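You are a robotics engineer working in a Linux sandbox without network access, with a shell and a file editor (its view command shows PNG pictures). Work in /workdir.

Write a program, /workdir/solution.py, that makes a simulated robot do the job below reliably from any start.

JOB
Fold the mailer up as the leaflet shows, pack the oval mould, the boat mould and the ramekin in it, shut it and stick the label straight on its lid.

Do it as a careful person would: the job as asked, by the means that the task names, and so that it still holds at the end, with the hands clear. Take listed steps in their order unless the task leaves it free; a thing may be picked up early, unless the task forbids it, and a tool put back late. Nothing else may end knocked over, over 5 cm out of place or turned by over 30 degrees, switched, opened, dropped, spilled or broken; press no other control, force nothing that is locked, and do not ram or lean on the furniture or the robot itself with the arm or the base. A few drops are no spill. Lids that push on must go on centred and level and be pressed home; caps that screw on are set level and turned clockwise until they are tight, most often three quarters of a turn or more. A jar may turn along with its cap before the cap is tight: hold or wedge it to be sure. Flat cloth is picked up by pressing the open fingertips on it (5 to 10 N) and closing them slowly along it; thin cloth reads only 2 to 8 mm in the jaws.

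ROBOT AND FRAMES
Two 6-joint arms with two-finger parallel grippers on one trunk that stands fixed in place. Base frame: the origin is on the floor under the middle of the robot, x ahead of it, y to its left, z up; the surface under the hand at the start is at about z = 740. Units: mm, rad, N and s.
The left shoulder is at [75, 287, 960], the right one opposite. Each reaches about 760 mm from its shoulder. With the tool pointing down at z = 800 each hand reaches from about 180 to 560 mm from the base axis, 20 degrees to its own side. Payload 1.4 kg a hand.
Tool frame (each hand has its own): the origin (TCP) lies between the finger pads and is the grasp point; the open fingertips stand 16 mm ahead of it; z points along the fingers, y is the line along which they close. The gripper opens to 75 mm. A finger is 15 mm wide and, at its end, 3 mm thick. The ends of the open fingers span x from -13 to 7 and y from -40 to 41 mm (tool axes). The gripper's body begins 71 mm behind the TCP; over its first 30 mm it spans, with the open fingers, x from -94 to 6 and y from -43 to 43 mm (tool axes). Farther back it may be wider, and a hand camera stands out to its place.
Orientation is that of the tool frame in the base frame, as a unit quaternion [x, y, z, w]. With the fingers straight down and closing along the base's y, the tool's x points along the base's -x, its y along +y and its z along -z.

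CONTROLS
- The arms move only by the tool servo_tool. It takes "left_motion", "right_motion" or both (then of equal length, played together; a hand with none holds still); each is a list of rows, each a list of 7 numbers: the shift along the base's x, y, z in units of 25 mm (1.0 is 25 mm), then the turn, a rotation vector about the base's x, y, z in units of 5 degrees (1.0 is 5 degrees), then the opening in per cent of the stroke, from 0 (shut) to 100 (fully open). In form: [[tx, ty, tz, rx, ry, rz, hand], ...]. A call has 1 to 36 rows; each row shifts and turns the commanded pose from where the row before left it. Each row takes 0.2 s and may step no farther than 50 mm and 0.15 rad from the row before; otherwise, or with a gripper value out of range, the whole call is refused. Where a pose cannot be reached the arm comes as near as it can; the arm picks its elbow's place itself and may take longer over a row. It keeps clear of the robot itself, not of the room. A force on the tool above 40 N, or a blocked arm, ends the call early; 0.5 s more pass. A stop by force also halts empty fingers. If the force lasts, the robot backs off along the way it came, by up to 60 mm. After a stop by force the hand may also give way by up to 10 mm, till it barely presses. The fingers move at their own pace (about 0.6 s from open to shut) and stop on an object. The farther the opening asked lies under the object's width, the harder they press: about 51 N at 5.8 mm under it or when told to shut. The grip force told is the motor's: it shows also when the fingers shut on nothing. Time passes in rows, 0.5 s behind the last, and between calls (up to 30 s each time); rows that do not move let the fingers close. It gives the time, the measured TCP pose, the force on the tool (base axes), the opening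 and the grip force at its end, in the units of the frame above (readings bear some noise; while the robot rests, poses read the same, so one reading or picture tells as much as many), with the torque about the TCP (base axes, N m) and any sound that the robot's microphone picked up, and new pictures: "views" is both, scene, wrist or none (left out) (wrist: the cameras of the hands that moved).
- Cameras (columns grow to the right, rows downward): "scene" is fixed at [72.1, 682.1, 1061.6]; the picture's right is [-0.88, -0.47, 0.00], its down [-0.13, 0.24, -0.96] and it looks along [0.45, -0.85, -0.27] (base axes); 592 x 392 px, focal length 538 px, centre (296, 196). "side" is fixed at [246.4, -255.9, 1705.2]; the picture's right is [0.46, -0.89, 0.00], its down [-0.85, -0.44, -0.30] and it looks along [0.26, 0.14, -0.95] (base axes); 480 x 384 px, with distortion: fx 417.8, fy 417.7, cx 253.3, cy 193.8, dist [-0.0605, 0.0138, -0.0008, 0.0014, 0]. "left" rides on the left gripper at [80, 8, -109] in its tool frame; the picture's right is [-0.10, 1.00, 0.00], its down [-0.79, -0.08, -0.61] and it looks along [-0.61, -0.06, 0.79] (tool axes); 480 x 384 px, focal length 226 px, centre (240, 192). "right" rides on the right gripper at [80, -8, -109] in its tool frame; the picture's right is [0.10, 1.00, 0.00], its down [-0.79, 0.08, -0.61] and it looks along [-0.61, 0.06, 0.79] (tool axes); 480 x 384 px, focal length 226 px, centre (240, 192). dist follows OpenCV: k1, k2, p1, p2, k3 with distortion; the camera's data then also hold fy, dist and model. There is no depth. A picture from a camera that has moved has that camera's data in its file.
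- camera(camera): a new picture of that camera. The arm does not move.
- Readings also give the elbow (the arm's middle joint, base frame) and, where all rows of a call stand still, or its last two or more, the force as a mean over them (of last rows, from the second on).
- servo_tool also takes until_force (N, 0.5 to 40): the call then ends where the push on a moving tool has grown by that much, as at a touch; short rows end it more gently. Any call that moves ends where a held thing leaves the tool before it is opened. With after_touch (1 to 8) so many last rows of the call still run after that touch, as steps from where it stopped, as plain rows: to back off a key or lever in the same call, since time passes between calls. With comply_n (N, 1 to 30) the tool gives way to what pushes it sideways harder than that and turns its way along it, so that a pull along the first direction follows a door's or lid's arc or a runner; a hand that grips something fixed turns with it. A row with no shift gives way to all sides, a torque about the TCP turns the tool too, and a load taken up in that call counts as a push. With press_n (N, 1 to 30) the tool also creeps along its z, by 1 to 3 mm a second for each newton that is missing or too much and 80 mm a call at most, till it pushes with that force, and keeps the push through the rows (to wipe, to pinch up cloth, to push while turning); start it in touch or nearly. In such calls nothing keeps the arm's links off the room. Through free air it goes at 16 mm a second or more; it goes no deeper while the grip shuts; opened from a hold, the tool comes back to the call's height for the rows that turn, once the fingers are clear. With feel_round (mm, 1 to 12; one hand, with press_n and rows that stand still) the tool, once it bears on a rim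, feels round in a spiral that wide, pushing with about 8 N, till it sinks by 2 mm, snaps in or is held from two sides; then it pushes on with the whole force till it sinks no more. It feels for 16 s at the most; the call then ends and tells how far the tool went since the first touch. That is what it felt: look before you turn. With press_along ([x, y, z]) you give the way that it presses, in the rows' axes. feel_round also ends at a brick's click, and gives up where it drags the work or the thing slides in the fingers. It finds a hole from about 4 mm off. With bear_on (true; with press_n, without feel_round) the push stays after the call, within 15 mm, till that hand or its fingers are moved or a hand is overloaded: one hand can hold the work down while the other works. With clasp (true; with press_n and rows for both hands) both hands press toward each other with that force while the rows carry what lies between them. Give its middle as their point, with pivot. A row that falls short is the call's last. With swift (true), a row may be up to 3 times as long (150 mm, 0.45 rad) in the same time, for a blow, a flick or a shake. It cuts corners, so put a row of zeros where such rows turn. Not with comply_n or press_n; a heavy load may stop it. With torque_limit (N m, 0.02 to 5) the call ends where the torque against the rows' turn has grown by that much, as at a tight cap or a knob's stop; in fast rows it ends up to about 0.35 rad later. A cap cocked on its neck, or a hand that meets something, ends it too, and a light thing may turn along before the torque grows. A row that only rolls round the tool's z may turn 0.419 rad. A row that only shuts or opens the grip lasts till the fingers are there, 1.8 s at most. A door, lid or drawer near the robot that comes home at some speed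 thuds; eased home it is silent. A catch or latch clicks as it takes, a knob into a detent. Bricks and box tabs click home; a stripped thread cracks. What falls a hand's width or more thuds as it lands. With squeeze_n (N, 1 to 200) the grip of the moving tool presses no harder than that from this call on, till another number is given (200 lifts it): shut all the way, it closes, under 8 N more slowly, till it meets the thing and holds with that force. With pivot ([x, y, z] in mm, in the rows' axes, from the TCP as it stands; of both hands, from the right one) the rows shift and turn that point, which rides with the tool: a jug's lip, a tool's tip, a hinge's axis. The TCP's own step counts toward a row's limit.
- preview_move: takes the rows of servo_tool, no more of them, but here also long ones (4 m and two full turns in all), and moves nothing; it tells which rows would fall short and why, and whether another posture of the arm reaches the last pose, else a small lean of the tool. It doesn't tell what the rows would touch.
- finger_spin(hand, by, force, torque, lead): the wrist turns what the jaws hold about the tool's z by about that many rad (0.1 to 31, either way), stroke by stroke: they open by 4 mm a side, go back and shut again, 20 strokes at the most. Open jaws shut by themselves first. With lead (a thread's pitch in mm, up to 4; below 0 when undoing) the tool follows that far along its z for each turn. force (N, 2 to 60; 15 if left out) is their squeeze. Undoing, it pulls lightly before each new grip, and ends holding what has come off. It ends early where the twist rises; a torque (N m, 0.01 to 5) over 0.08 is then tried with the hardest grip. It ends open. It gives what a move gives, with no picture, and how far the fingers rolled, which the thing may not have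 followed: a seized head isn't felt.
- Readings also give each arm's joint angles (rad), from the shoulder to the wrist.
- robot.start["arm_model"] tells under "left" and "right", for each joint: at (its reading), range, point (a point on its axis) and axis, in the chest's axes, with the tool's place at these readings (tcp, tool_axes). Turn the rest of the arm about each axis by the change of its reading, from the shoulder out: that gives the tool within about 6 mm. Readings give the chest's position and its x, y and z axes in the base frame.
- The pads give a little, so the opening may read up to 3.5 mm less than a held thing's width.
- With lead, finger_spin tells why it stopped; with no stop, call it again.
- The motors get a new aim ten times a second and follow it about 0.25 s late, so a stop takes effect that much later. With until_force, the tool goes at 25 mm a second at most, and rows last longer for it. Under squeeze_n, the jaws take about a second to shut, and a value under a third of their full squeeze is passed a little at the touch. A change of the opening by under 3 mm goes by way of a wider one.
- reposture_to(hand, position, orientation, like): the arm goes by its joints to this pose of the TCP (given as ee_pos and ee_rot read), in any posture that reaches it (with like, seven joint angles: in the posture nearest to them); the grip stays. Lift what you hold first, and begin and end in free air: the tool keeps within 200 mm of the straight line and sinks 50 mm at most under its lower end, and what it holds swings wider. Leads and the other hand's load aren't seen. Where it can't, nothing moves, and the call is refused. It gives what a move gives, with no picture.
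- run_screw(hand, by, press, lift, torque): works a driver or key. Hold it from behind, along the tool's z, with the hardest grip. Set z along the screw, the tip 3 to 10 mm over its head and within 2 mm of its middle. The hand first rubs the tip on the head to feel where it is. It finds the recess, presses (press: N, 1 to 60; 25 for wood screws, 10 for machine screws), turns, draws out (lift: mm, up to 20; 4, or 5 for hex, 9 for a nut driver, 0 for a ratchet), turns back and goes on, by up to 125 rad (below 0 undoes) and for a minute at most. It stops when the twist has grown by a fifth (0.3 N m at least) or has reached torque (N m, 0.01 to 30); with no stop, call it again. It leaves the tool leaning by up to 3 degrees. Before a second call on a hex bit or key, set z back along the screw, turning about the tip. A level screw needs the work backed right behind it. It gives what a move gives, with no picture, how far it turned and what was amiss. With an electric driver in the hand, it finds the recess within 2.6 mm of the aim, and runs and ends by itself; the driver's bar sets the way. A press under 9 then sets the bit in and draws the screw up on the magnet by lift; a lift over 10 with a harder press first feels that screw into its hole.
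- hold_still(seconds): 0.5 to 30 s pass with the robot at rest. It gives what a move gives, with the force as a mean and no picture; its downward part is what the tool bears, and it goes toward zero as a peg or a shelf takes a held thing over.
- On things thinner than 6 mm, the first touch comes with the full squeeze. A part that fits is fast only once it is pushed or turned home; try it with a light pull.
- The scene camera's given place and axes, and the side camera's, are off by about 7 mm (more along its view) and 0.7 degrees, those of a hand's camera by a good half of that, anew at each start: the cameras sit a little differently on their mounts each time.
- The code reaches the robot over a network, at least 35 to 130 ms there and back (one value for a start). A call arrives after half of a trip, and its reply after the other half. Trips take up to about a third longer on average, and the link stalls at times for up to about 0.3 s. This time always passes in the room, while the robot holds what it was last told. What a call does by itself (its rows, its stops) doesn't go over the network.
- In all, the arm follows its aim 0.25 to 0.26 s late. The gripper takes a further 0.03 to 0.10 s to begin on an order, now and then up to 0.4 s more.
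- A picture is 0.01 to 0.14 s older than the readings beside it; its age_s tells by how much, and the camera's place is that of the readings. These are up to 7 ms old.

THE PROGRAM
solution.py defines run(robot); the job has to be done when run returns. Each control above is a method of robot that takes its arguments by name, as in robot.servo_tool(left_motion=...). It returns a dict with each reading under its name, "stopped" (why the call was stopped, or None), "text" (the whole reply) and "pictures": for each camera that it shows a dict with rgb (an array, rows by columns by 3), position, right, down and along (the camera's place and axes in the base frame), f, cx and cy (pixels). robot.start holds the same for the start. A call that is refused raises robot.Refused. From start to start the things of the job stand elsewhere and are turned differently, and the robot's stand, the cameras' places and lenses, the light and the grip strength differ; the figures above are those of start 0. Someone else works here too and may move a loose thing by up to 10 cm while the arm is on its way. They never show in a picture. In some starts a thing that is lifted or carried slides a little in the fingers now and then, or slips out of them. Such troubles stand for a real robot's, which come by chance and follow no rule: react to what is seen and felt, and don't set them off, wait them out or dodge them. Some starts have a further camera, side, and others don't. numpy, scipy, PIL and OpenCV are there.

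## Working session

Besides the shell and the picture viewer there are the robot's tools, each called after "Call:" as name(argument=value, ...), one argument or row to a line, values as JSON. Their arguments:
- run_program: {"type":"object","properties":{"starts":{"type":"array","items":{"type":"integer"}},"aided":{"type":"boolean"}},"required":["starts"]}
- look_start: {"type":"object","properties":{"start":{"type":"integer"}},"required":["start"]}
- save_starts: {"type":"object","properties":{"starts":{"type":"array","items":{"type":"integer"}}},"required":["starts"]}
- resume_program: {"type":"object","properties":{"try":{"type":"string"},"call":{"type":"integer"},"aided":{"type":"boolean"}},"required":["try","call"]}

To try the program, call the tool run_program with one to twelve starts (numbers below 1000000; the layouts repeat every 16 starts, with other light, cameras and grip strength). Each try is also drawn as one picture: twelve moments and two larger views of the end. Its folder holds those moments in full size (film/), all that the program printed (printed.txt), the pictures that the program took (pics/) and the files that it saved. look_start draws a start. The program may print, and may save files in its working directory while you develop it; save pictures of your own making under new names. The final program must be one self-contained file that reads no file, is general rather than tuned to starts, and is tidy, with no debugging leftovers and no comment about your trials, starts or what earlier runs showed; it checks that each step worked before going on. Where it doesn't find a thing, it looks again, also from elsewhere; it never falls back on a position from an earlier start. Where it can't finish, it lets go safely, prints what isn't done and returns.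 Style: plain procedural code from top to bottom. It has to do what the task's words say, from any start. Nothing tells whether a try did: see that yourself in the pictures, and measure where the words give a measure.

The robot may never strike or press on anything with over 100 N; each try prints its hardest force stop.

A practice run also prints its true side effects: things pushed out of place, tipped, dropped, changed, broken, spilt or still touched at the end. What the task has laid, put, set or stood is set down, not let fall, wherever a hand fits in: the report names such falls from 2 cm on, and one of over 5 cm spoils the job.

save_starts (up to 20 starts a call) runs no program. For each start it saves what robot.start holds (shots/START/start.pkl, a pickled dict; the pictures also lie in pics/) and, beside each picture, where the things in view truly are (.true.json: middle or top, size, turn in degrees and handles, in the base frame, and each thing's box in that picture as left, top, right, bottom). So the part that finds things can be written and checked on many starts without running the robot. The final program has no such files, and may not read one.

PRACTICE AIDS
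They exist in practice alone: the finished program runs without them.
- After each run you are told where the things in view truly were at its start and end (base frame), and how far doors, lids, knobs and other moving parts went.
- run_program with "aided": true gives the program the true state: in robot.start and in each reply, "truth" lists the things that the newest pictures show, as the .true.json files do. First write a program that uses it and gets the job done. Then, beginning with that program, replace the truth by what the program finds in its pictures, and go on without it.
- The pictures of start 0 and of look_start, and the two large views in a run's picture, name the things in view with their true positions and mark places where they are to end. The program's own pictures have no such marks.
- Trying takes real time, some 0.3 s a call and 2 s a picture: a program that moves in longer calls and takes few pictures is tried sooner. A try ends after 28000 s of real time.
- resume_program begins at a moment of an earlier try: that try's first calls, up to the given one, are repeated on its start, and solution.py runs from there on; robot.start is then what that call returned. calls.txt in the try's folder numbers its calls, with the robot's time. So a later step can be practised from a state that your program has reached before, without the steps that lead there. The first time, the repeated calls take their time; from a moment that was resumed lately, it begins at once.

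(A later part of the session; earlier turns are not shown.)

```bash
cd /workdir && cat steps.py lid.py
```

```text
from seen import *
def under(c,r,t,lean,d=16):
    """tip of a pad that leans by lean and carries the edge of a panel of length r, hinged at c and raised by t"""
    if t<90-lean: return np.array([c-r*cs(t)[0],1.5+r*cs(t)[1]])+d*np.array([cs(lean)[1],-cs(lean)[0]])
    return np.array([c-(r-d)*cs(t)[0],1.5+(r-d)*cs(t)[1]])
def frontkey(t,N=0,outward=0):
    x,z=under(-51.5,57,t,18,10); c,s=cs(t)
    return key((18,20,90),[x-1.5*s,24,z-1.5*c],ramp(t,[72,80,120,150],[15,25,25,15]),(N*s-outward*c,0,N*c+outward*s))
def overbend(robot,h,keyat,side,hinge,angle,N,inward):
    """press a wall nearly flat into the box, so that it springs back to upright, the fingertip keeping near its top; tells how far it went"""
    r,stuck=47,0
    for _ in range(24):
        k=keyat(angle+8,N,np.clip(0.4*(47-r),-0.2*N,0.3*N)-inward*N); play(robot,{h:path(h,[k],side,still=2)})
        x,_,z=at_box(h,side)-0.3*k[7:]-[hinge,0,1.5]; before,angle,r=angle,np.degrees(np.arctan2(z,x*np.sign(hinge)))%360+2,np.hypot(x,z)
        P('more',round(angle),'r',round(r),'N',round(N,1),S['r'][h+'_ft_force'])
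        if angle<before+3: stuck+=N>=24; N=min(N+3,24)
        if not 30<r<64: return 0
        if not 90<angle<157 or stuck>2: break
    return angle
def fold_front(robot):
    """fold the front wall, which the left fingers straddle"""
    N=push(robot,L,[frontkey(t,1) for t in(72,72,95,115)],3,side=-1,most=4.5); angle=overbend(robot,L,frontkey,-1,-51.5,112,N,0)
    run_keys(robot,L,*[frontkey(t) for t in(max(angle-8,110),110,90,70)],key((18,20,90),[-80,24,80],25),key((18,25,60),[-60,110,120]),side=-1,step=15); P('off')
    return angle
def lidkey(t):
    c,s=cs(t); dn=7*s+35*max(c,0); r=ramp(t,[30,145],[170,166])
    return key((ramp(t,[30,90],[20,0]),ramp(t,[50,90],[52,45]),ramp(t,[100,145],[0,30])),[51.5+r*c+dn*s,43,1.5+r*s-dn*c])
def backkey(b,N=0,outward=0,r=47):
    c,s=cs(b); d=ramp(r,[50,170],[3,6])
    return key((0,ramp(r,[47,170],[15,45]),ramp(r,[47,170],[45,23])),[51.5+r*c+d*s,ramp(r,[47,170],[35,43]),1.5+r*s-d*c],0,(outward*c-N*s,0,outward*s+N*c))
HOLD=key((0,40,0),[-20,136,3])
def fold_back(robot):
    """swing the lid over from behind, then slide down to the back wall and press that nearly flat"""
    k=lidkey(20); out=np.r_[0,0,0,0,40,14,0,0,0,0]
    run_keys(robot,R,key((8,35,0),[30,150,90]),key((20,42,0),[170,165,130]),k+out*2,k+out,step=25); P('by',at_box(R))
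    run_keys(robot,R,k+out,k,*[lidkey(t) for t in np.linspace(30,135,11)],step=15); P('lid',at_box(R))
    run_keys(robot,R,lidkey(135),backkey(135,1,0,130),backkey(135,2,-0.5,80),step=15)
    steer(robot,R,[backkey(135,2,-0.5,80),backkey(135,2.5,-1,62),backkey(135,3,-1,50)],log=lambda n:P(n,at_box(R)))
    angle=overbend(robot,R,backkey,0,51.5,134,6,0.12)
    run_keys(robot,R,backkey(max(angle-4,140)),*[backkey(135,r=r) for r in(47,80,130)],*[lidkey(t) for t in np.linspace(135,80,6)],step=20); P('back')
    run_keys(robot,R,lidkey(80),lidkey(80)+out*2,key((0,45,0),[100,175,120]),step=25); P('off')
    return angle
GRIP=key((3,35,90),[-53,48,30])
def on_card(h): return 1<S['r'][h+'_width']<4.5
def grip_front(robot,h):
    for _ in range(3):
        run_keys(robot,h,mv(GRIP,-7,30,55,50),mv(GRIP,-7,0,0,50),step=15,tol=2)
        run_keys(robot,h,mv(GRIP,-7,0,0,50),mv(GRIP,0,0,0,12),GRIP,still=3); P('grip',at_box(h),S['r'][h+'_width'])
        if on_card(h): return
        ungrip(robot,h); observe(robot,h)
    raise RuntimeError('the fingers miss the front wall')
def ungrip(robot,h):
    run_keys(robot,h,GRIP,mv(GRIP,-3,0,0,30),mv(GRIP,-3,35,50,30),step=20)
def earkey(sg,e,more=0):
    if sg>0:
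        p,n=spot('bearL',51.5+ramp(e,[-60,-30,45,90],[24,16,16,22]),84.8+ramp(e,[-60,-30],[33,34]),-ramp(e,[-60,0,60],[14,10,6]),back=ramp(e,[-60,0,90,120,155],[86,88,88,86,84]),bearL=e)
        att=(ramp(e,[25,55,80,115,150],[0,20,42,48,53]),ramp(e,[45,122,150],[45,18,10]),0)
    else:
        p,n=spot('fearL',-51.5-24,84.8+36,-ramp(e,[-60,0,60],[14,9,6]),front=90,fearL=e)
        att=(ramp(e,[0,90,135],[20,12,6]),ramp(e,[0,60],[20,30]),90)
    return key(att,p,0,n*ramp(e,[-30,0,90,140],[0,0.8+more,1.2+more,2.6] if sg>0 else [0,1.3+more,2+more,1.8]))
def sweep_ear(robot,h,sg,more):
    """sweep an ear round flat against its wall; tells whether the fingertip kept to its arc"""
    k=earkey(sg,-62); end=165 if sg>0 else 155
    run_keys(robot,h,*([key((0,45,0),[60,165,90]),mv(k,10,55,50),mv(k,10)] if sg>0 else [key((15,35,60),[-30,165,100]),mv(k,z=55)]),k,step=20,tol=2.5); P('at',at_box(h))
    for a,b,n,most in((-58,90,9,15),(90,end,6,12)):
        run_keys(robot,h,*[earkey(sg,e,more) for e in np.linspace(a,b,n)],step=12); P('ear',b,earkey(sg,b)[3:6],at_box(h))
        kept=np.hypot(*(at_box(h)-earkey(sg,b)[3:6])[:2])<most
        if not kept: break
    back=[earkey(sg,e) for e in(end,115,85,72)] if kept else [np.r_[earkey(sg,b)[:3],at_box(h),0,0,0,0]]
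    run_keys(robot,h,*map(free,back),mv(free(back[-1]),0,15,45),step=15); P('off',W())
    return kept
LID=key((2,40,90),[52,45,135])
def grip_lid(robot,h):
    for _ in range(3):
        run_keys(robot,h,key((5,40,60),[30,190,170],75),mv(LID,5,95,75,75),mv(LID,5,w=75),step=20,tol=3)
        run_keys(robot,h,mv(LID,5,w=75),mv(LID,w=15),LID,LID,load(LID,(0,0,-5)),still=2); P('lid',at_box(h),S['r'][h+'_width'],W())
        if on_card(h): return
        ungrip_lid(robot,h); observe(robot,h)
    raise RuntimeError('the fingers miss the lid')
def ungrip_lid(robot,h):
    run_keys(robot,h,LID,mv(LID,w=30),mv(LID,0,95,75,30),key((5,40,60),[20,190,150],30),step=25)
def anchor(h): S[h]['held']=true_pose(h)
def carry(robot,h,B):
    go(robot,h,B@inv(S['box'])@S[h]['aim'],step=10,rstep=0.04,learn=False); S['box']=B
def rolled(h,a):
    """a track for the hand that holds the front wall, on which the box rolls by a onto this hand's side"""
    c=np.array([0,88.2*SIDE[h],0]); Rm=rotv([-np.radians(a)*SIDE[h],0,0]); B=S['box']; lift=a/4*('outer'+h[0].upper() in S['ang'])
    return track(h,[B@pose(Rm,c-Rm@c+[0,0,lift])@inv(B)@S[h]['held']],step=5,rstep=0.03,still=0)
def sidekey(a):
    c,s=cs(a); r=104; d=np.interp(a,[15,60],[14,6])
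    return key((np.interp(a,[20,70],[15,40]),np.interp(a,[45,90],[40,20]),0),[-8,88.2+r*c+d*s,1.5+r*s-d*c],0,(0,-s*0.8,c*0.8))
def overkey(b):
    c,s=cs(b); r=np.interp(b,[0,90],[46,48]); d=np.interp(b,[0,70],[6,1.5]); y=87-r*s+d*c
    return key((40,np.interp(b,[0,75],[20,0]),0),[-8,y,59.6+r*c+d*s],np.interp(b,[30,80],[0,64]),(0,-c*1.8,-s*1.8))
def tuckkey(b,wide=0):
    c,s=cs(b); r=42; y=81.4-r*c-1.5*s
    return key((40,0,0),[np.interp(b,[0,60],[-8,0]),y,59.6-r*s+1.5*c+ramp(b,[65,90],[0,7])],np.interp(b,[0,20,60,90],[103+wide,100+wide,92,89.9])-y,(0,0,-2*c))
def beside(y,z): return key((20,ramp(y,[196,222],[40,30]),0),[-4,y,z])
def raise_side(robot,h):
    """roll the box so that a finger gets under a side panel, and bend that till it stays off the table"""
    o=OTHER[h]; anchor(o)
    play(robot,{h:path(h,[beside(215,130),beside(232,85)]),o:rolled(o,17)}); P('rolled',W())
    run_keys(robot,h,beside(232,85),beside(226,30),beside(195,30),beside(188,56),sidekey(42),step=12); P('under',at_box(h))
    play(robot,{h:path(h,[sidekey(t) for t in(42,51,60)]),o:rolled(o,0)}); P('60',at_box(h),W())
    run_keys(robot,h,sidekey(60),sidekey(72),*[free(sidekey(t)) for t in(55,35,22)],beside(222,32),beside(228,90),step=15)
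    run_keys(robot,o,GRIP,mv(GRIP,w=10),mv(GRIP,w=10),GRIP,still=3)
    if not on_card(o): ungrip(robot,o); observe(robot,o); grip_front(robot,o)
def roll_side(robot,h):
    run_keys(robot,h,beside(215,130),beside(228,90),beside(222,24),beside(196,24),step=15); P('under',at_box(h))
    run_keys(robot,h,beside(196,24),*[sidekey(t) for t in np.linspace(24,90,8)],step=10); P('side',at_box(h),W())
    run_keys(robot,h,*[overkey(t) for t in np.linspace(0,90,10)],side=-1); P('over',overkey(90)[3:6],at_box(h,-1))
    tuck(robot,h,0)
    if 'click' not in S['heard']: raise RuntimeError('the '+h+' side wall does not latch')
    run_keys(robot,h,key((30,20,0),[-20,135,110],10),step=20)
def tuck(robot,h,first):
    S['heard']=[]; log=lambda n:P(n,at_box(h,-1),S['r'][h+'_width'],S['r'][h+'_grip_force'],S['heard'],A(h[0].upper()+'top',h[0].upper()+'inner'))
    for wide in(0,8,12):
        run_keys(robot,h,*[tuckkey(t,wide) for t in np.linspace(first,60,4)],side=-1,step=5); log('down')
        if at_box(h,-1)[2]<45: break
        run_keys(robot,h,free(mv(tuckkey(0,12),z=5)),side=-1,still=3)
    run_keys(robot,h,*[tuckkey(t) for t in np.linspace(60,90,4)],side=-1,step=5)
    log('tuck'); k=key((40,0,0),[0,84.8,25],15); w=9.7; width=S['r'][h+'_width']
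    for i in range(14):
        if 'click' in S['heard']: break
        if i: run_keys(robot,h,k)
        if i or width>10.3: width=jaw(robot,h,w)[0]
        play(robot,{h:path(h,[np.r_[k[:5],21,S[h]['grip'],0,0,-6]],still=1)}); log((round(w,1),width)); jaw(robot,h,15)
        w+=0.3*(width<9.5)-0.3*(width>10.3)
    jaw(robot,h,25); run_keys(robot,h,mv(k,w=10),mv(k,z=59,w=10),step=20); log('off')
    seat(robot,h)
def seat(robot,h):
    a=(25,45,0)
    run_keys(robot,h,key((35,10,0),[0,75,90]),key(a,[3,63,75]),key(a,[3,63,54]),key(a,[3,63,54],0,(0,0,-10)),step=10,still=2); P('seat',at_box(h),S['heard'])
    run_keys(robot,h,key(a,[3,63,54]),key(a,[0,70,90]),step=20); P('off',S['heard'])
def W(): return A('front','back','lid')
def locate(robot,h,most=35,**folded):
    """look at the box that no hand holds, and fetch it back if it has left its place"""
    short=observe(robot,h,**folded)
    if apart(S['box'],S['work'])>most: grip_front(robot,h); carry(robot,h,S['work']); ungrip(robot,h); observe(robot,h)
    return short
def swap(robot,h):
    """this hand takes the front wall over from the other"""
    o=OTHER[h]; ungrip(robot,o); run_keys(robot,o,OUT); observe(robot,h); grip_front(robot,h)
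    if apart(S['box'],S['work'])>15: carry(robot,h,S['work'])
    observe(robot,o)
def fold_walls(robot):
    observe(robot,R,front=68,back=27); press(robot,R,(8,35,0),[22,50],21); astride=key((18,20,90),[-88,24,38],45)
    for _ in range(3):
        angle=fold_front(robot); observe(robot,L,front=84,fearL=-38,fearR=-38)
        if angle>150: break
        run_keys(robot,L,mv(astride,0,40,80),mv(astride,z=50),astride,side=-1,step=15)
    else: raise RuntimeError('the front wall does not stay up')
    press(robot,L,HOLD[:3],HOLD[3:5],22); run_keys(robot,R,key((8,35,0),[22,50,20]),key((8,35,0),[30,90,70]),step=25); mark('front')
    S['ang'].update(bearL=-38,bearR=-38)
    for most in(5,5,8,12):
        fold_back(robot)
        if observe(robot,R,back=87)<most: mark('back'); return
    raise RuntimeError('the back wall does not stay up')
def fold_ear(robot,h,sg):
    name=('bear' if sg>0 else 'fear')+h[0].upper()
    for more in(0,1.5,3,3):
        kept=sweep_ear(robot,h,sg,more)
        if observe(robot,h,**{name:87})<20 and (kept or sg>0): mark(name); return
    raise RuntimeError('an ear does not stay in')
def fold_ears(robot):
    grip_front(robot,R); run_keys(robot,L,mv(HOLD,z=15),mv(HOLD,-20,20,80)); S['work'][0,3]=np.clip(S['edge']+45,372,390); carry(robot,R,S['work']); observe(robot,L,front=89,back=90)
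    grip_lid(robot,L); ungrip(robot,R); observe(robot,R); fold_ear(robot,R,1)
    ungrip_lid(robot,L); locate(robot,R,15); grip_lid(robot,R); observe(robot,L); fold_ear(robot,L,1)
    grip_front(robot,L); ungrip_lid(robot,R); observe(robot,R); fold_ear(robot,R,-1)
    swap(robot,R); fold_ear(robot,L,-1)
def fold_side(robot,h):
    t=h[0].upper()
    for _ in range(3):
        raise_side(robot,h)
        if observe(robot,h,**{'outer'+t:33})<15: break
    else: raise RuntimeError('the '+h+' side panel cannot be raised')
    mark('raised'+t); roll_side(robot,h)
    if observe(robot,h,**{name+t:90 for name in('outer','top','inner','fear','bear')})>25: raise RuntimeError('the '+h+' side wall does not stay up')
    mark('side'+t)
def fold_sides(robot):
    fold_side(robot,L); swap(robot,L); fold_side(robot,R)
from steps import *
def lidpt(lam,r,d,y):
    """a point r along the lid from its crease and d in front of it, the lid being tipped forward by lam"""
    c,s=cs(lam); return np.array([53-r*s-d*c,y,59.1+r*c-d*s])
def steady(o,down,F=np.zeros(3),p=np.zeros(3)):
    """a row that keeps a holding hand where it took hold, bearing down and taking up the other hand's force F at p"""
    T=S[o]['held']; return [(T,0,np.r_[[0,0,-down]-F,TIP,np.cross(p-at(T,TIP),-F)])]
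def take_lid(robot,o):
    """the box's frame follows this hand from now on, as if the lid that it pinches stood upright"""
    p=at_box(o); S['box']=S['box']@shifted(np.eye(4),[p[0]+S['r'][o+'_width']/2-53.7,0,0])
    anchor(o); S[o].update(rel=inv(S[o]['held'])@S['box'],way=np.zeros(6),F=np.zeros(3)); play(robot,{o:steady(o,4)})
def creep(robot,h,keyat,hinge,axes,first,last,N,name):
    """bend a panel of the lid step by step with one fingertip, pushing as hard as it takes"""
    o=OTHER[h]; grid=np.linspace(first,last+30,30)
    bearing=lambda p:np.degrees(np.arctan2(-(p-hinge)[0],(p-hinge)[axes]))%360
    table=np.unwrap([bearing(keyat(t)[3:6]) for t in grid],period=360); table-=360*(table[0]>180); goal=first
    for i in range(24):
        S['box']=true_pose(o)@S[o]['rel']; p=at_box(h,-1); a=np.interp((bearing(p)+90)%360-90,table,grid)
        P('creep',round(a),'r',round(np.hypot(*(p-hinge)[[0,axes]])),'N',round(N,1),p,A(name,'lid'))
        if a>last-5 and goal==last: return
        if i: N=np.clip(N+np.clip((goal-a-4)/8,-1,1),2.5,9)
        goal=min(a+20,last); S[h]['F']=np.zeros(3); tr=[kpose(h,load(keyat(t),keyat(t)[7:]*N),-1) for t in((a+goal)/2,goal,goal)]
        play(robot,{h:tr,o:[steady(o,4,0.8*F[:3]*[1,1,0],at(T,F[3:]))[0] for T,_,F in tr]})
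    raise RuntimeError('a wing of the lid does not bend')
def wingkey(w):
    c,s=cs(w); r=ramp(w,[100,150],[36,33]); d=r*s-ramp(w,[0,45,90,135],[8,6,3,1.5])*c; y=77+r*c+ramp(w,[0,90,150],[0,4,2])*s
    gap=ramp(w,[50,85],[0,d+8]) if w<85 else d+ramp(w,[85,150,175],[8,4,-4])
    return key((0,ramp(w,[80,150],[55,74]),90),lidpt(0,47,d,y),max(gap,0),(-c,-s,0))
def bend_wing(robot,h):
    k=free(wingkey(-28)); o=OTHER[h]
    run_keys(robot,h,key((5,45,80),[30,190,150]),mv(k,0,45,25),k,side=-1,step=20,tol=3); P('at',at_box(h,-1))
    run_keys(robot,h,k,free(wingkey(5)),side=-1)
    creep(robot,h,wingkey,lidpt(0,47,0,77),1,0,145,2.5,h[0].upper()+'wing')
    play(robot,{h:path(h,[load(wingkey(w),wingkey(w)[7:]*N) for w,N in((145,3),(160,2),(175,0))],side=-1,still=2),o:steady(o,4)}); P('flat',S['r'][h+'_width'],at_box(h))
    run_keys(robot,h,*[free(wingkey(w)) for w in(175,150,120,100)],mv(free(wingkey(100)),0,60,25),side=-1,step=15); P('off',W())
TOP=key((2,35,90),lidpt(0,84,0,42))
def grip_top(robot,h):
    for _ in range(3):
        run_keys(robot,h,key((5,40,70),[30,170,210],60),mv(TOP,0,55,80,60),mv(TOP,w=60),step=20,tol=3)
        run_keys(robot,h,mv(TOP,w=60),mv(TOP,w=15),TOP,still=3); P('top',at_box(h),S['r'][h+'_width'],W())
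        if on_card(h): return
        ungrip_top(robot,h); observe(robot,h)
    raise RuntimeError('the fingers miss the lid')
def ungrip_top(robot,h):
    k=np.r_[TOP[:3],at_box(h),0,0,0,0]
    run_keys(robot,h,k,mv(k,w=30),mv(k,0,55,80,30),key((5,40,70),[20,170,210],30),step=25)
def flappt(lam,f,rho,off,y):
    c,s=cs(f); return lidpt(lam,100.9+rho*c+off*s,rho*s-off*c,y)
def twistkey(lam,f,w=0,rho=14): return key((lam+f,25,90),flappt(lam,f,rho,0,25),w)
def twist_flap(robot,h):
    log=lambda n:P(n,at_box(h),S['r'][h+'_width'],A('flap','lid','back','Lwing','Rwing'))
    run_keys(robot,h,twistkey(0,0,50,70)+np.r_[0,0,0,0,35,0,0,0,0,0],twistkey(0,0,50),step=20,tol=2)
    run_keys(robot,h,twistkey(0,0,50),twistkey(0,0,15),twistkey(0,0),still=3); log('pinch')
    for a,b in(((0,0),(-15,55)),((-15,55),(-35,114))):
        run_keys(robot,h,load(twistkey(*a),(0,0,-2)),load(twistkey(*b),(0,0,-2)),still=4); log(b)
    run_keys(robot,h,twistkey(-35,114),twistkey(-24,88),twistkey(-8,61)); log('back')
    run_keys(robot,h,twistkey(-8,61),twistkey(-8,61,30),twistkey(-8,61,30,75)+np.r_[0,0,0,0,28,0,0,0,0,0],step=15); log('off')
def rearkey(lam,r,back,w,n=0,N=0,f=0):
    c,s=cs(lam+f); cl,sl=cs(lam)
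    return key((back,38,90),lidpt(lam,r,-1.5,-12)+[ramp(lam,[0,40],[4,0]),0,0],w,(-N*c-n*cl,0,-N*s-n*sl))
def roofkey(lam,f,n=0):
    r=ramp(f,[60,90,116],[85,80,72]); d=lidpt(lam,r,-1.5,0)-flappt(lam,f,36,1.5,0); N=max(f-58,0)*0.045
    return rearkey(lam,r,np.degrees(np.arctan2(d[2],d[0])),np.linalg.norm(d),(n*85-N*(36+101*cs(f)[0]))/r,N,f)
def shut(robot,h):
    """tip the lid forward with one finger, curl the flap in with the other and press the lid home; tells whether nothing was in the way"""
    log=lambda n:P(n,at_box(h,1),at_box(h,-1),S['r'][h+'_width'],A('flap','lid','back'),at_box(OTHER[h],-1))
    k=rearkey(-24,85,0,75)
    run_keys(robot,h,mv(k,0,55,70),mv(k,0,15,25),k,side=1,step=15,tol=2); log('at')
    run_keys(robot,h,k,rearkey(5,85,-5,75,1),side=1); log('on')
    n=min(2.5,push(robot,h,[rearkey(lam,85,ramp(lam,[5,42],[-5,-18]),75,1) for lam in(5,24,42)],1.5,side=1,most=4.5,slack=5,log='tip')); log(n)
    curl=[rearkey(42,85,-18,75,n),rearkey(42,85,-18,48,n)]+[roofkey(lam,f,n) for lam,f in((42,60),(43,76),(45,92),(48,106),(52,116),(59,116),(67,112))]
    if at_box(h,1)[0]>5 or not steer(robot,h,curl,1,log): back_off(robot,h,75); return False
    keys=[roofkey(67,112,n),rearkey(71,70,15,45,n+1),rearkey(78,70,-8,50,n+2),rearkey(93,72,-15,50,9)]
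    for a,b in zip(keys,keys[1:]): run_keys(robot,h,a,b,side=1,step=6); log(b[3:6])
    run_keys(robot,h,rearkey(85,72,-15,50),rearkey(60,72,-10,50),key((10,45,90),[-10,130,170],40),side=1,step=15); log('left')
    return True
STRIP=key((10,45,0),[0,83.8,61],8.3)
def hold_strip(robot,h,x=0):
    """bear down on top of a side wall, which the lower fingertip first finds by pushing the box a little"""
    feel=key(STRIP[:3],[x,83,53],23); k=mv(STRIP,x)
    for _ in range(3):
        observe(robot,h); run_keys(robot,h,key((15,40,0),[-20,170,150],23),mv(feel,0,45,40),mv(feel,y=18),side=1,step=20,tol=1.5)
        run_keys(robot,h,mv(feel,y=18),load(feel,(0,-1,0)),side=1,step=4,still=2); P('felt',at_box(h,1))
        S['box']=shifted(S['box'],bv([0,SIDE[h]*(at_box(h,1)[1]-89.7),0]))
        run_keys(robot,h,mv(k,z=3),load(k,(0,-1,-10)),side=-1,step=4,still=2); P('strip',at_box(h,-1))
        if 56<at_box(h,-1)[2]<65:
            run_keys(robot,h,load(k,(0,-1,-10)),load(k,(0,-1.5,-24)),side=-1,still=2); P('strip',at_box(h,-1),S['r'][h+'_ft_force'])
            if at_box(h,-1)[2]>50: return
        let_strip(robot,h)
    raise RuntimeError('the box cannot be held down')
def let_strip(robot,h):
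    k=np.r_[STRIP[:3],at_box(h,-1),STRIP[6:]]
    run_keys(robot,h,load(k,(0,0,-10)),mv(k,z=4),mv(k,0,10,20),mv(STRIP,0,60,60),side=-1,step=20); run_keys(robot,h,OUT)
def fold_wing(robot,h):
    """fold a wing of the lid, which the other hand holds"""
    observe(robot,h)
    for _ in range(3):
        take_lid(robot,OTHER[h]); bend_wing(robot,h)
        if observe(robot,h,**{'wing'+h[0].upper():93})<15: mark('wing'+h[0].upper()); return
    raise RuntimeError('a wing of the lid does not stay in')
def fold_wings(robot):
    locate(robot,R); grip_top(robot,R); fold_wing(robot,L)
    ungrip_top(robot,R); run_keys(robot,R,OUT); locate(robot,L); grip_top(robot,L); fold_wing(robot,R); ungrip_top(robot,L)
def shut_lid(robot):
    hold_strip(robot,L); observe(robot,R); mark('strip'); over=key((10,35,80),[45,150,235],50)
    for _ in range(3):
        run_keys(robot,R,OUT,over,step=25); twist_flap(robot,R); run_keys(robot,R,key((30,30,80),[-40,150,220]),step=25)
        if observe(robot,R,flap=58)<25: break
    else: raise RuntimeError('the tuck flap does not stay bent')
    mark('flap')
    for x in(-14,0,-22,0):
        run_keys(robot,R,OUT,mv(over,35,w=25),step=25); pressed=shut(robot,R); let_strip(robot,L)
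        if pressed and observe(robot,R,lid=90,flap=90,wingL=90,wingR=90,back=88)<12: mark('shut'); return
        S['ang'].update(lid=50 if pressed else 15,flap=55); hold_strip(robot,L,x); observe(robot,R)
    raise RuntimeError('the lid does not stay shut')
```

```bash
cd /workdir && cat seen.py begin.py pre.py label.py pack.py
```

```text
from ops import *
from room import *
import pickle
VIEW=key((18,18,45),[-50,100,130])
OUT=key((10,40,45),[-20,190,130])
def brownness(rgb):
    a=balanced(rgb); return np.minimum(a[...,0]-a[...,2],4*(a[...,0]-a[...,1]))
def fit_box(v,B,ang):
    """the box's pose that matches its outline in a picture: the share of the outline that does, the pose, the folds and the camera in the box's frame"""
    names=NAMES[1:]; start=np.array([ang.get(n,0.) for n in names]); x=np.zeros(9+len(names))
    spread=np.r_[8,8,4,[0.3]*3,[1.5]*3,[7 if ang.get(n) else 3 for n in names]]; moved=lambda x:B@pose(rotv([0,0,np.radians(x[2])]),[x[0],x[1],0])
    model=lambda x:(frames(dict(zip(names,start+x[9:]))),inv(moved(x))@nudge(v['C'],x[3:9]))
    for reach in(18,14,10,7,5,3,2,2):
        m=match_edges(v,*model(x),reach); w=2/reach/np.sqrt(1+(edge_gaps(*model(x),m)/(reach/3))**2)
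        x=solve(lambda x:np.r_[edge_gaps(*model(x),m)*w,x/spread],x,1,0.01)
    return (np.abs(edge_gaps(*model(x),m))<1).sum()/max(m[4],60),moved(x),dict(zip(names,start+x[9:])),model(x)[1]
def search_box(v,B,ang):
    """poses far and wide round B at which the box would cover the card in the picture"""
    F=frames(ang)[SAMP[::5,0].astype(int)]; P=np.einsum('ijk,ik->ij',F[:,:3,:2],SAMP[::5,1:3]-4*SAMP[::5,3:5])+F[:,:3,3]
    card=np.where(v['mask']>0,0.6,colours(v['rgb'])[0]); g=np.stack(np.meshgrid(*[np.arange(-120,121,10.)]*2,[0]),-1).reshape(-1,1,3); found=[]
    for a in range(-30,31,10):
        u=proj(v['C'],at(B@turned(a),P)+g); score=map_coordinates(card,[u[...,1],u[...,0]],order=0,cval=0.6).mean(1)
        found.append((score.max(),shifted(B@turned(a),g[score.argmax(),0])))
    return [B for _,B in sorted(found,key=lambda f:-f[0])[:3]]
def sight_box(v):
    """the best fit of the box in a picture, first where it was last and then round about"""
    v['f']=brownness(v['rgb']); fit=fit_box(v,S['box'],S['ang'])
    if fit[0]>0.5: return fit
    other=max((fit_box(v,B,S['ang']) for B in search_box(v,S['box'],S['ang'])),key=lambda f:f[0])
    return other if other[0]>fit[0]+0.1 else fit
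def silhouette(C,ang):
    mask=np.zeros((384,480),np.uint8)
    draw_hulls(mask,C,[at(T,np.c_[poly,np.full(len(poly),THICK/2)]) for T,poly in zip(frames(ang),POLY)]); return mask
def fold_seen(v,fit,name):
    """a panel's angle: as fitted, unless card shows where it would stand at a smaller one"""
    _,_,ang,C=fit; votes=np.where(colours(v['rgb'])[0],1,-2)*(cv2.dilate(silhouette(C,ang),np.ones((7,7)))|v['mask']==0)
    return max([(100,ang[name])]+[((votes*silhouette(C,{**ang,name:a})).sum(),a) for a in np.arange(-60,ang[name],5.)])[1]
def apart(A_,B):
    """how far two poses of the box differ at its sides"""
    return np.linalg.norm(at(A_,[[0,100,0],[0,-100,0]])-at(B,[[0,100,0],[0,-100,0]]),axis=1).max()
def observe(robot,h,slack=0,**folded):
    """look at the box with a free hand and note its pose, if that differs by more than slack; tells how far the named panels fall short of their angles"""
    S['ang'].update(folded); run_keys(robot,h,OUT,step=25,still=0); before=S['box']
    for k in(VIEW,mv(VIEW,0,30,70),mv(VIEW,-20,80,110)):
        run_keys(robot,h,k); v=look(robot,h); fit=sight_box(v)
        if fit[0]>0.35: break
    audit(robot,v,fit,folded)
    if fit[0]<=0.35: raise RuntimeError('the mailer is not to be seen')
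    far=apart(fit[1],before); S['view']=v
    if far>30: go(robot,h,raised(S[h]['aim'],120))
    if far>slack: S['box']=fit[1]
    run_keys(robot,h,*[mv(OUT,z=120)]*int(far>30),OUT,step=25,still=0)
    return max([a-fold_seen(v,fit,name) for name,a in folded.items()],default=0)
def audit(robot,v,fit,folded):
    share,B,ang,_=fit; d=inv(S['box'])@B; out=dict(v=v,B0=S['box'],a0=dict(S['ang']),folded=folded); text=''
    if dev.R[0].known and 'G' in S:
        Bt=S['G']@true_box(); e=inv(Bt)@B; out.update(B=Bt,ang=angles()); text=f"err {e[:2,3]} {heading(e):.1f} "
    print('obs',v['h'],round(share,2),'moved',d[:2,3],round(heading(d),1),text,*[f'{n}={fold_seen(v,fit,n):.0f}' for n in folded],*[f'{n}~{a:.0f}' for n,a in ang.items() if abs(a-S['ang'].get(n,0))>9])
    pickle.dump(out,open(f'obs{dev.R[0].n:03d}.pkl','wb'))
from pack import *
from seen import *
LOOKOUTS=[(R,480,-340),(L,450,230),(R,520,-200),(L,500,60),(R,400,-420),(L,330,280)]
def find_things(views):
    """tells whether the table, the label and the moulds all show in these pictures"""
    S['table']=find_table(views); S['bare']=bare_map(views,S['box']); S['moulds']={}
    S['label']=next((B for B in map(find_label,sorted(views,key=lambda v:v['C'][1,3])) if B is not None),None)
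    if S['table'] is None or S['label'] is None: return False
    for name in list(MOULDS)[::-1]:
        share,B=max((find_mould(v,name) for v in views),key=lambda f:f[0]); print('found',name,share)
        if share<0.4: return False
        S['moulds'][name]=B
    return True
def survey(robot):
    """look round till all things are found"""
    S['ang']={}
    for k,(h,x,y) in enumerate(LOOKOUTS):
        az=np.degrees(np.arctan2(y-300*SIDE[h],x-60))
        go(robot,h,raised(rest(h),40),gaze(h,az,10,0,[x,y,TABLE],380),step=40,rstep=0.13); S['views'].append(look(robot,h)); go(robot,h,rest(h),step=40,rstep=0.13)
        if k%2 and find_things(S['views']): return
    raise RuntimeError('not all things are to be seen')
def choose_places():
    """where the blank is first bent and where it is folded: clear of the neighbour, the feeder and the leaflet"""
    y=max(np.clip(at(S['table'],[100,495,0])[1],-45,0),S['label'][1,3]+325); edge=S['edge']=at(S['table'],[0,-S['table'][1,3],0])[0]
    x=np.clip(322,edge+122,edge+134) if edge<232 else np.clip(np.clip(368,edge+36,edge+84),322,390)
    S['first']=planar(x,max(y,-15),0); S['work']=planar(min(edge+155,390),y,0); print('table',S['table'][:2,3],'first',S['first'][:2,3])
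def blend(A_,B,t): return planar(*(A_[:2,3]*(1-t)+B[:2,3]*t),heading(A_)*(1-t)+heading(B)*t)
def clear_way(robot):
    """put aside the moulds that lie on the blank or in its way"""
    poses=[blend(a,b,t) for a,b in((S['box'],S['first']),(S['first'],planar(395,S['work'][1,3],0))) for t in np.linspace(0,1,7)]
    for name in list(MOULDS)[::-1]:
        h=SEATS[name][0]
        for _ in range(4):
            if swept(at(S['moulds'][name],mould_points(name)),poses).min()>(1 if _ else 10): break
            spy(robot,h,name); park(robot,h,name,poses)
    S['wanted']=None
def see_blank(robot,h):
    B=S['box']; az=np.degrees(np.arctan2(B[1,3]-300*SIDE[h],B[0,3]-60))
    for tilt,dist in((20,260),(10,330)):
        travel(robot,h,gaze(h,az,tilt,0,at(B,[20,30*SIDE[h],0]),dist),0); v=look(robot,h)
        if measure_blank(v,B): S['box']=flatten(v['C']@inv(v['seen'])); return
    raise RuntimeError('the blank is not in sight')
def drag_hold(h,poses):
    """the hand's lean and a spot on the blank at which it has room in all these poses of the blank"""
    holds=[(att,[x,y*SIDE[h],THICK]) for x,y in((0,115),(32,115),(150,100)) for att in((5,22,45),(-5,22,80))]
    return max(holds,key=lambda hold:min(20,margin(h,[lean(h,*hold[0],at(B,hold[1])+[0,0,z]) for B in poses for z in(0,60)],0)))
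def drag(robot,goal,F=7):
    """slide the flat blank under the fingertips of both hands"""
    start=S['box']; holds={h:drag_hold(h,[start,goal]) for h in HANDS}; spots={h:holds[h][1] for h in HANDS}
    T=lambda h,B,z=0:lean(h,*holds[h][0],at(B,spots[h])+[0,0,z])
    for h in HANDS: travel(robot,h,T(h,start,60),0)
    play(robot,{h:track(h,[T(h,start,10)]) for h in HANDS}); settle(robot,HANDS,2)
    play(robot,{h:track(h,[T(h,start)],step=5,still=0)+[(T(h,start),0,np.array([0,0,-F]))]*2 for h in HANDS})
    way={h:at(goal,spots[h])-at(start,spots[h]) for h in HANDS}; pull={h:way[h]/(np.linalg.norm(way[h])+3)*0.45*F for h in HANDS}
    steps=np.linspace(0,1,int(max(map(np.linalg.norm,way.values()))/10)+2)[1:]
    for _ in range(4):
        play(robot,{h:[(T(h,blend(start,goal,t)),0,pull[h]-[0,0,F]) for t in[*steps,1]] for h in HANDS}); steps=[1]; lag={h:-miss(h)*[1,1,0] for h in HANDS}; print('drag',*lag.values(),*pull.values())
        if max(map(np.linalg.norm,lag.values()))<2.5: break
        for h in HANDS: pull[h]=pull[h]+np.clip(0.7*lag[h]/yielding(h,tip(h),lag[h]/np.linalg.norm(lag[h])),-3,3)
    play(robot,{h:track(h,[T(h,goal),T(h,goal,60)],step=15) for h in HANDS}); S['box']=goal
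def straighten(robot):
    for _ in range(4):
        see_blank(robot,L); d=inv(S['first'])@S['box']; print('blank',d[:2,3],round(heading(d),1))
        if abs(d[0,3])<7 and abs(d[1,3])<12 and abs(heading(d))<4: return
        travel(robot,L,rest(L)); drag(robot,blend(S['box'],S['first'],1.15)); travel(robot,R,rest(R))
def gauge():
    if dev.R[0].known: S['G']=S['box']@inv(true_box())
def prepare(robot):
    calibrate(robot); survey(robot); choose_places(); gauge(); mark('cal')
    clear_way(robot); mark('clear')
from begin import *
def rubkey(t,N,steep):
    """the fingertip that lifts the blank's front edge by friction, raised by t about the back crease"""
    c,s=cs(t); return key((steep,12,90),[51.5-160*c,24,160*s-0.5],75,(N*c+1.2*s,0,1.2*c-N*s))
def liftkey(t):
    """the same fingertip once the edge rests on its pad"""
    x,z=under(51.5,160,t,18,ramp(t,[35,60],[16,24])); c,s=cs(t); N=ramp(t,[35,50],[3.5,1.2])
    return key((18,20,90),[x,24,z],ramp(t,[40,60],[75,30]),(N*c,0,0.3*N*s))
def heldkey(t,w):
    c,s=cs(t); return key((18,20,90),[39.8-103*c,24,33+103*s],w)
PIN=key((-17,50,60),[92,-24,3])
def touch_edge(robot,k,N):
    """set the fingertip on the table before the front edge and slide it up against the edge"""
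    run_keys(robot,L,mv(k,-7,0,25),mv(k,-7,0,8),side=-1,step=10,tol=1.5)
    run_keys(robot,L,mv(k,-7,0,8),load(mv(k,-7),(0,0,-4)),side=-1,step=4)
    run_keys(robot,L,load(mv(k,-7),(0,0,-4)),load(k,(N+1,0,-3)),side=-1,step=2,still=2)
def lift_base(robot,N):
    """raise the blank's front half about the back crease; tells whether the fingers then hold the front wall"""
    steep=np.clip((S['box'][0,3]-318)/1.8,4,18); k=free(rubkey(0,0,steep)); log=lambda n:P(n,at_box(L,-1),W())
    travel(robot,L,kpose(L,mv(k,-3,0,70),-1)[0],75); travel(robot,R,kpose(R,mv(PIN,z=55))[0],0); press(robot,R,PIN[:3],PIN[3:5],21)
    touch_edge(robot,k,N); run_keys(robot,L,*[rubkey(t,N,steep) for t in(0,2,4,8,16,25)],side=-1,step=6); log('up')
    run_keys(robot,L,*[rubkey(t,n,steep) for t,n in((25,N),(16,N),(9,N-1))],mv(k,-7,0,22),side=-1,step=6)
    touch_edge(robot,k,N-1); log('touch'); run_keys(robot,L,*[rubkey(t,N,steep) for t in(0,2,4,8,14,20)],liftkey(35),side=-1,step=6); log('on')
    run_keys(robot,L,*[liftkey(t) for t in np.linspace(35,62,6)],heldkey(66,25),heldkey(66,10),heldkey(66,0),side=-1,step=10,still=3); P('pinch',at_box(L,-1),S['r']['left_width'],W())
    run_keys(robot,R,mv(PIN,z=12),key((0,42,70),[105,90,70]),key((5,40,90),[60,150,130]),step=20)
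    return on_card(L)
def prefold(robot):
    """bend the front wall up by lifting the base with it and laying the base down again"""
    for N in(5 if S['first'][0,3]<S['edge']+100 else 6.5,6.5,8,7,8):
        straighten(robot); mark('straight')
        if lift_base(robot,N): break
        travel(robot,R,rest(R))
    else: raise RuntimeError('the front edge cannot be lifted')
    run_keys(robot,L,*[heldkey(t,0) for t in np.linspace(66,0,8)],side=-1,step=12); P('down',at_box(L,-1),W())
    S['box']=shifted(S['box'],bv([7,0,0])); carry(robot,L,S['work']); mark('pre')
from pre import *
def pinch_pose(B,x,z,y=0):
    """the tool's pose for a flat pinch at the near end of a label that lies along B's x"""
    Rm=rotv([0,np.radians(36),0])@tool(-30,90,-90,[0,0,0])[:3,:3]; return B@pose(Rm,np.array([x,y,z])-Rm@TIP)
HELD=inv(pinch_pose(np.eye(4),0,0))@pose(rotv([0,np.radians(36),0]),[0,0,0])@pose(np.eye(3),[29,0,0])
def tell(name):
    if not dev.R[0].known: return
    a=thing('label'); b=true_box(); print(name,at(inv(b),a['centre']),'yaw',round(a['yaw']+90-heading(b)),a['tilt'],a['foot_top_z'],'tip',where(R),where(L),b[:2,3])
def keep(v,name,B):
    im=v['rgb'].copy()
    for u in proj(v['C'],at(B,np.c_[label_outline()[0],np.zeros(48)])): cv2.circle(im,tuple(np.int32(u+0.5)),0,(255,0,0),-1)
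    cv2.imwrite(name+'.png',im[...,::-1]); pickle.dump((v,B),open(name+'.pkl','wb'))
def seek_label(robot):
    for dist in(230,290):
        for T in lookouts(R,S['label'][:3,3],dist):
            travel(robot,R,T,75); B=find_label(look(robot,R))
            if B is not None: S['label']=B; return
    raise RuntimeError('the label is not to be seen')
def take_label(robot):
    """pinch the end of the label that stands out of the feeder and peel the label off"""
    for _ in range(3):
        seek_label(robot); B=S['label']; travel(robot,R,pinch_pose(B,-75,70,10),24); go(robot,R,pinch_pose(B,-62,18,8),step=15)
        B=fit_label(look(robot,R),B,(9,5,4,2,2))
        if B is None: go(robot,R,pinch_pose(S['label'],-75,70,10)); print('no refit'); continue
        print('refit',(inv(S['label'])@B)[:3,3],heading(inv(S['label'])@B))
        go(robot,R,pinch_pose(B,-44,5),step=10,tol=1.5); go(robot,R,pinch_pose(B,-29,4),step=5,tol=1); jaw(robot,R,0)
        go(robot,R,pinch_pose(B,-27,20),pinch_pose(B,-28,45),pinch_pose(B,-40,80),step=6); go(robot,R,pinch_pose(B,-85,80),step=15); tell('taken')
        if fit_label(look(robot,R),B) is None: return
        jaw(robot,R,24)
    raise RuntimeError('the label does not come off the feeder')
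ABOVE=key((-4,20,90),[40,40,170])
def see_label(robot,due,least):
    """where the left hand's camera sees the label, in the frame where it is due"""
    v=look(robot,L); keep(v,'held' if least<0.5 else 'stuck',due); seen=fit_label(v,due,(20,14,9,5,3,2),least,0.15)
    if seen is not None: d=inv(due)@seen; return shifted(turned(np.degrees(np.arctan2(-d[0,1],d[1,1]))),[d[0,3],d[1,3],0])
def lay_label(robot):
    """touch the label's far end to the lid, roll the rest down, and draw the fingers out while the other hand pins it"""
    spot=lambda:S['box']@shifted(np.eye(4),[0,-19,61]); arc=lambda a:pinch_pose(spot(),26-57*cs(a)[0],57*cs(a)[1]+6); a=(-4,28,90); aside=key(a,[40,130,140])
    observe(robot,L,slack=9); run_keys(robot,L,OUT,aside); travel(robot,R,raised(arc(38),45)); go(robot,R,raised(arc(38),14),step=12,tol=1); tell('over')
    run_keys(robot,L,aside,ABOVE,step=25); slip=see_label(robot,true_pose(R)@HELD,0.3); trim=np.eye(4)
    if slip is not None: print('trim',slip[:2,3],heading(slip)); slip[:2,3]-=np.clip(slip[:2,3],-5,5); trim=HELD@inv(slip)@inv(HELD)
    go(robot,R,raised(arc(38),10)@trim,step=5,tol=1); go(robot,R,*[arc(t)@trim for t in(38,28,16,4)],step=4); tell('laid')
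    press(robot,L,a,[25,-20],14,z=60); jaw(robot,R,8); T=S[R]['aim']
    go(robot,R,shifted(T,bv([-24,0,0])),step=2); tell('out'); run_keys(robot,L,key(a,[25,-20,60]),key(a,[28,-20,85]),ABOVE,aside,step=20)
    go(robot,R,shifted(T,bv([-35,-30,45])),step=15); travel(robot,R,rest(R)); run_keys(robot,L,aside,ABOVE,key(a,[15,-20,85]),step=25)
    for x in(9,-9,-28):
        run_keys(robot,L,key(a,[at_box(L)[0],-20,72]),key(a,[x,-20,72]),key(a,[x,-20,60]),key(a,[x,-20,60],0,(0,0,-9)),step=6,still=2)
    run_keys(robot,L,key(a,[-28,-20,75]),ABOVE,step=20); off=see_label(robot,spot(),0.6); tell('end')
    run_keys(robot,L,ABOVE,aside,step=25)
    if off is None: raise RuntimeError('the label is not seen on the lid')
    print('label',off[:2,3],heading(off))
def stick_label(robot):
    take_label(robot); mark('label'); lay_label(robot)
from lid import *
SEATS={'oval':(R,0,42.5,[(36,1,0)]),'boat':(L,0,-52,[(36,1,0)]),'ramekin':(L,19.5,-12,[(15,-1,0),(25,-1,0)])}
SLANTS=[(back,side,along) for back in(5,22,36,-12) for side in(1,-1) for along in(0,45,-45,90)]
def thing(n): return [a for a in dev.R[0].known.values() if n in a['name']][0]
def snap(robot,tag,name,cams):
    if not dev.R[0].known: return
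    a=thing(name); b=true_box()
    print(name,tag,at(inv(b),a['centre']),'yaw',round((a['yaw']+180-heading(b))%180-90),'tilt',a['tilt'],a['foot_top_z'],S['r'][cams[0]+'_width'])
def grasp(h,name,back,side,along):
    """the tool's pose in the frame of a mould whose wall it pinches, so many degrees along the rim from the middle of a side"""
    a,b,height=MOULDS[name]; c,s=cs(along); k=side*SIDE[h]; slope,inset=(5,1.5) if a==b else (15,3)
    return shifted(turned(-k*np.degrees(np.arctan2(b*s,a*c)))@lean(h,back,side*slope,0,[0,0,height/2+0.5]),[(a-inset)*s,k*(b-inset)*c,0])
PINCH=28
def ease(h,T):
    """how much room the arm has for a grasp, less a little for a wrist that is turned far"""
    room=margin(h,[raised(T,z) for z in(0,25,55,90)],PINCH)
    return room if room<0 else min(room,14)-abs(reach(h,T)[5])**3
def holds(h,name,B,slants):
    """the ways to take a mould, best first: their ease, the mould's frame and the grasp"""
    ways=[(B@turned(a),grasp(h,name,*slant),slant[2]) for slant in slants if name=='oval' or not slant[2] for a in range(0,360,45 if name=='ramekin' else 180)]
    return sorted(((ease(h,B@G)-abs(along)/20,B,G) for B,G,along in ways),key=lambda c:-c[0])
def swept(P,poses): return np.min([blank_gap((P[...,:2]-B[:2,3])@B[:2,:2]) for B in poses],0)
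def parking(h,name,ways,poses):
    """a way to hold the mould, and a bare place off the blank's way where it can be put down and taken up again"""
    packer=SEATS[name][0]; x,y=np.moveaxis((GRID-S['table'][:2,3])@S['table'][:2,:2],-1,0)
    room=np.min([x-25,805-y,swept(GRID,poses),S['bare']+8,box_gap((GRID-S['label'][:2,3])@S['label'][:2,:2],[33,0],[72,60])-25]+[np.linalg.norm(GRID-B[:2,3],axis=-1)-MOULDS[n][0]-8 for n,B in S['moulds'].items() if n!=name],0); places=[]
    P=GRID[::4,::4][room[::4,::4]>15]; cost=np.linalg.norm(P-S['moulds'][name][:2,3],axis=1)+np.maximum(np.linalg.norm(P-[60,300*SIDE[packer]],axis=1)-450,0)
    for a in range(-90,91,30):
        least=on_grid(room,P[:,None]+at(turned(a),mould_points(name)[:72:6])[:,:2]).min(1)
        places+=[(c-8*min(g,22),*p,a) for c,g,p in zip(cost,least,P) if g>3]
    tried=[(0,0,0)]
    for _,*p in sorted(places):
        if np.abs(np.subtract(tried,p)).max(1).min()<min(20+len(tried)/5,29): continue
        tried.append(p); B=planar(*p)
        if len(tried)>500: break
        if max(ease(packer,B@grasp(packer,name,*slant)) for slant in SEATS[name][3])<7: continue
        for way in ways:
            if ease(h,B@way[2])>7: return *way[1:],B
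    raise RuntimeError('no place for the '+name)
def best(ways): return [w for w in ways[:6] if w[0]>min(ways[0][0]-2,8)]
def lookouts(h,p,dist):
    """two poses from which a hand sees a point well and has room"""
    az=np.degrees(np.arctan2(p[1]-300*SIDE[h],p[0]-60)); poses=[gaze(h,az+da,tilt,0,p,dist) for tilt in(5,20,-8,35) for da in(0,-30,30)]
    return sorted(poses,key=lambda T:-min(margin(h,[T],75),25))[:2]
def spy(robot,h,name):
    """look for a mould from above where it was last seen, then from farther off"""
    last=S['moulds'][name][:3,3]; S['wanted']=None
    for dist,most in((260,130),(340,300)):
        for T in lookouts(h,last,dist):
            travel(robot,h,T,75); share,B=find_mould(look(robot,h),name,last,most); print('spy',share)
            if share>0.5: S['moulds'][name]=B; S['wanted']=name; return B
    raise RuntimeError('the '+name+' is not to be seen')
def pick(robot,h,name,B,G):
    """take hold of a mould; tells whether it is in the fingers"""
    travel(robot,h,raised(B@G,90),PINCH)
    for d in(35,0):
        seen,share=fit_mould(tinted(look(robot,h)),name,B,(14,9,5,3,2)); print('pick',d,round(share,2),(inv(B)@seen)[:2,3],round(heading(inv(B)@seen)))
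        if share<0.4 or np.linalg.norm((seen-B)[:3,3])>(20 if d else 9): go(robot,h,raised(B@G,90)); return False
        B=S['moulds'][name]=shifted(B,(seen-B)[:3,3]) if name=='ramekin' or reach(h,seen@G) is None else seen
        go(robot,h,raised(B@G,max(d,9)),step=12,tol=2)
    go(robot,h,B@G,step=4,tol=1.5); snap(robot,'at',name,[h]); a,b=MOULDS[name][:2]
    jaw(robot,h,0); S[h]['load']=[[*at(inv(G),[x,y,10]),12] for x in(12-a,a-12) for y in(12-b,b-12)]
    go(robot,h,raised(B@G,35),step=10); snap(robot,'up',name,[h])
    return holding(robot,h,name)
def holding(robot,h,name):
    """tells whether the mould is still held; if not, the hand opens and rises"""
    if 1<S['r'][h+'_width']<8: return True
    S['moulds'][name]=planar(*tip(h)[:2],0); release(robot,h,PINCH); return False
def release(robot,h,w):
    jaw(robot,h,w); S[h]['load']=[]; go(robot,h,raised(S[h]['aim'],20),raised(S[h]['aim'],70),step=12)
def park(robot,h,name,poses):
    """put a mould aside, where the blank will not come and where it is easily taken up"""
    B,G,place=parking(h,name,best(holds(h,name,S['moulds'][name],SLANTS)),poses); print('park',place[:2,3],heading(place))
    if not pick(robot,h,name,B,G): return
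    travel(robot,h,raised(place@G,35))
    if not holding(robot,h,name): return
    go(robot,h,raised(place@G,8),step=10,tol=2); go(robot,h,place@G,step=4,learn=False)
    release(robot,h,PINCH); S['moulds'][name]=place; snap(robot,'parked',name,[h])
def seat_pose(h,name):
    _,x,y,_=SEATS[name]; s=SIDE[h]; B=S['box']@shifted(np.eye(4),[x,y,THICK])
    if name=='ramekin': return B@turned(-90*s)
    Rm=rotv([np.radians(10)*s,0,0]); foot=np.array([0,-s*(MOULDS[name][1]-5),0])
    return B@pose(Rm,foot-Rm@foot)
def stow(robot,h,name,G):
    """carry the held mould over the side wall and set it on the box's floor"""
    s=SIDE[h]; over=lambda z,y=0:shifted(seat_pose(h,name)@G,bv([0,y,z])); beside=s*150-SEATS[name][2]
    travel(robot,h,over(72,beside)); observe(robot,OTHER[h],slack=9)
    if not holding(robot,h,name): return False
    go(robot,h,over(72,s*12),step=20); snap(robot,'over',name,[h,'scene']); tin=name!='ramekin'
    go(robot,h,over(32,s*3*tin),step=10,tol=1.5); go(robot,h,over(6),step=6,tol=1); go(robot,h,over(0),step=3,learn=False); snap(robot,'down',name,[h,'scene'])
    jaw(robot,h,16 if tin else 11); S[h]['load']=[]; aside=-s*17*tin
    go(robot,h,over(0,aside),over(6,aside/2),over(20,aside/2),over(80),step=5,learn=False); snap(robot,'off',name,[h,'side'])
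    go(robot,h,over(80,s*12),over(80,beside+s*60),step=25); return True
def gather(robot,h):
    """draw the two tins from the side walls toward the ramekin, to leave room for the lid's wings"""
    for start,end in((49,22),(-58,-43)):
        spot=lambda y,z:key((34,8,0),[-3,y*SIDE[h],z])
        run_keys(robot,h,spot(start,95),spot(start,35),step=15,tol=2); run_keys(robot,h,spot(start,35),spot(start,12),step=8,tol=2)
        run_keys(robot,h,spot(start,12),spot(end,12),step=5,tol=2); P('gathered',at_box(h)); run_keys(robot,h,spot(end,12),spot((start+2*end)/3,20),spot((start+2*end)/3,95),step=12)
    for name in SEATS: snap(robot,'end',name,[h])
def pack_one(robot,name):
    h=SEATS[name][0]
    for _ in range(6):
        score,B,G=holds(h,name,spy(robot,h,name),SEATS[name][3])[0]; print('seen',B[:2,3],'ease',score)
        if score<4: park(robot,h,name,[S['box']])
        elif pick(robot,h,name,B,G) and stow(robot,h,name,G):
            del S['moulds'][name]; locate(robot,h); mark(name); return
    raise RuntimeError('the '+name+' cannot be packed')
def pack_moulds(robot):
    S['work']=shifted(S['work'],[22,10,0]); carry(robot,L,S['work']); ungrip(robot,L); S['standing']=True; run_keys(robot,L,OUT); locate(robot,R)
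    for name in SEATS:
        if name=='boat': locate(robot,L)
        pack_one(robot,name)
    gather(robot,L); run_keys(robot,L,OUT)
```

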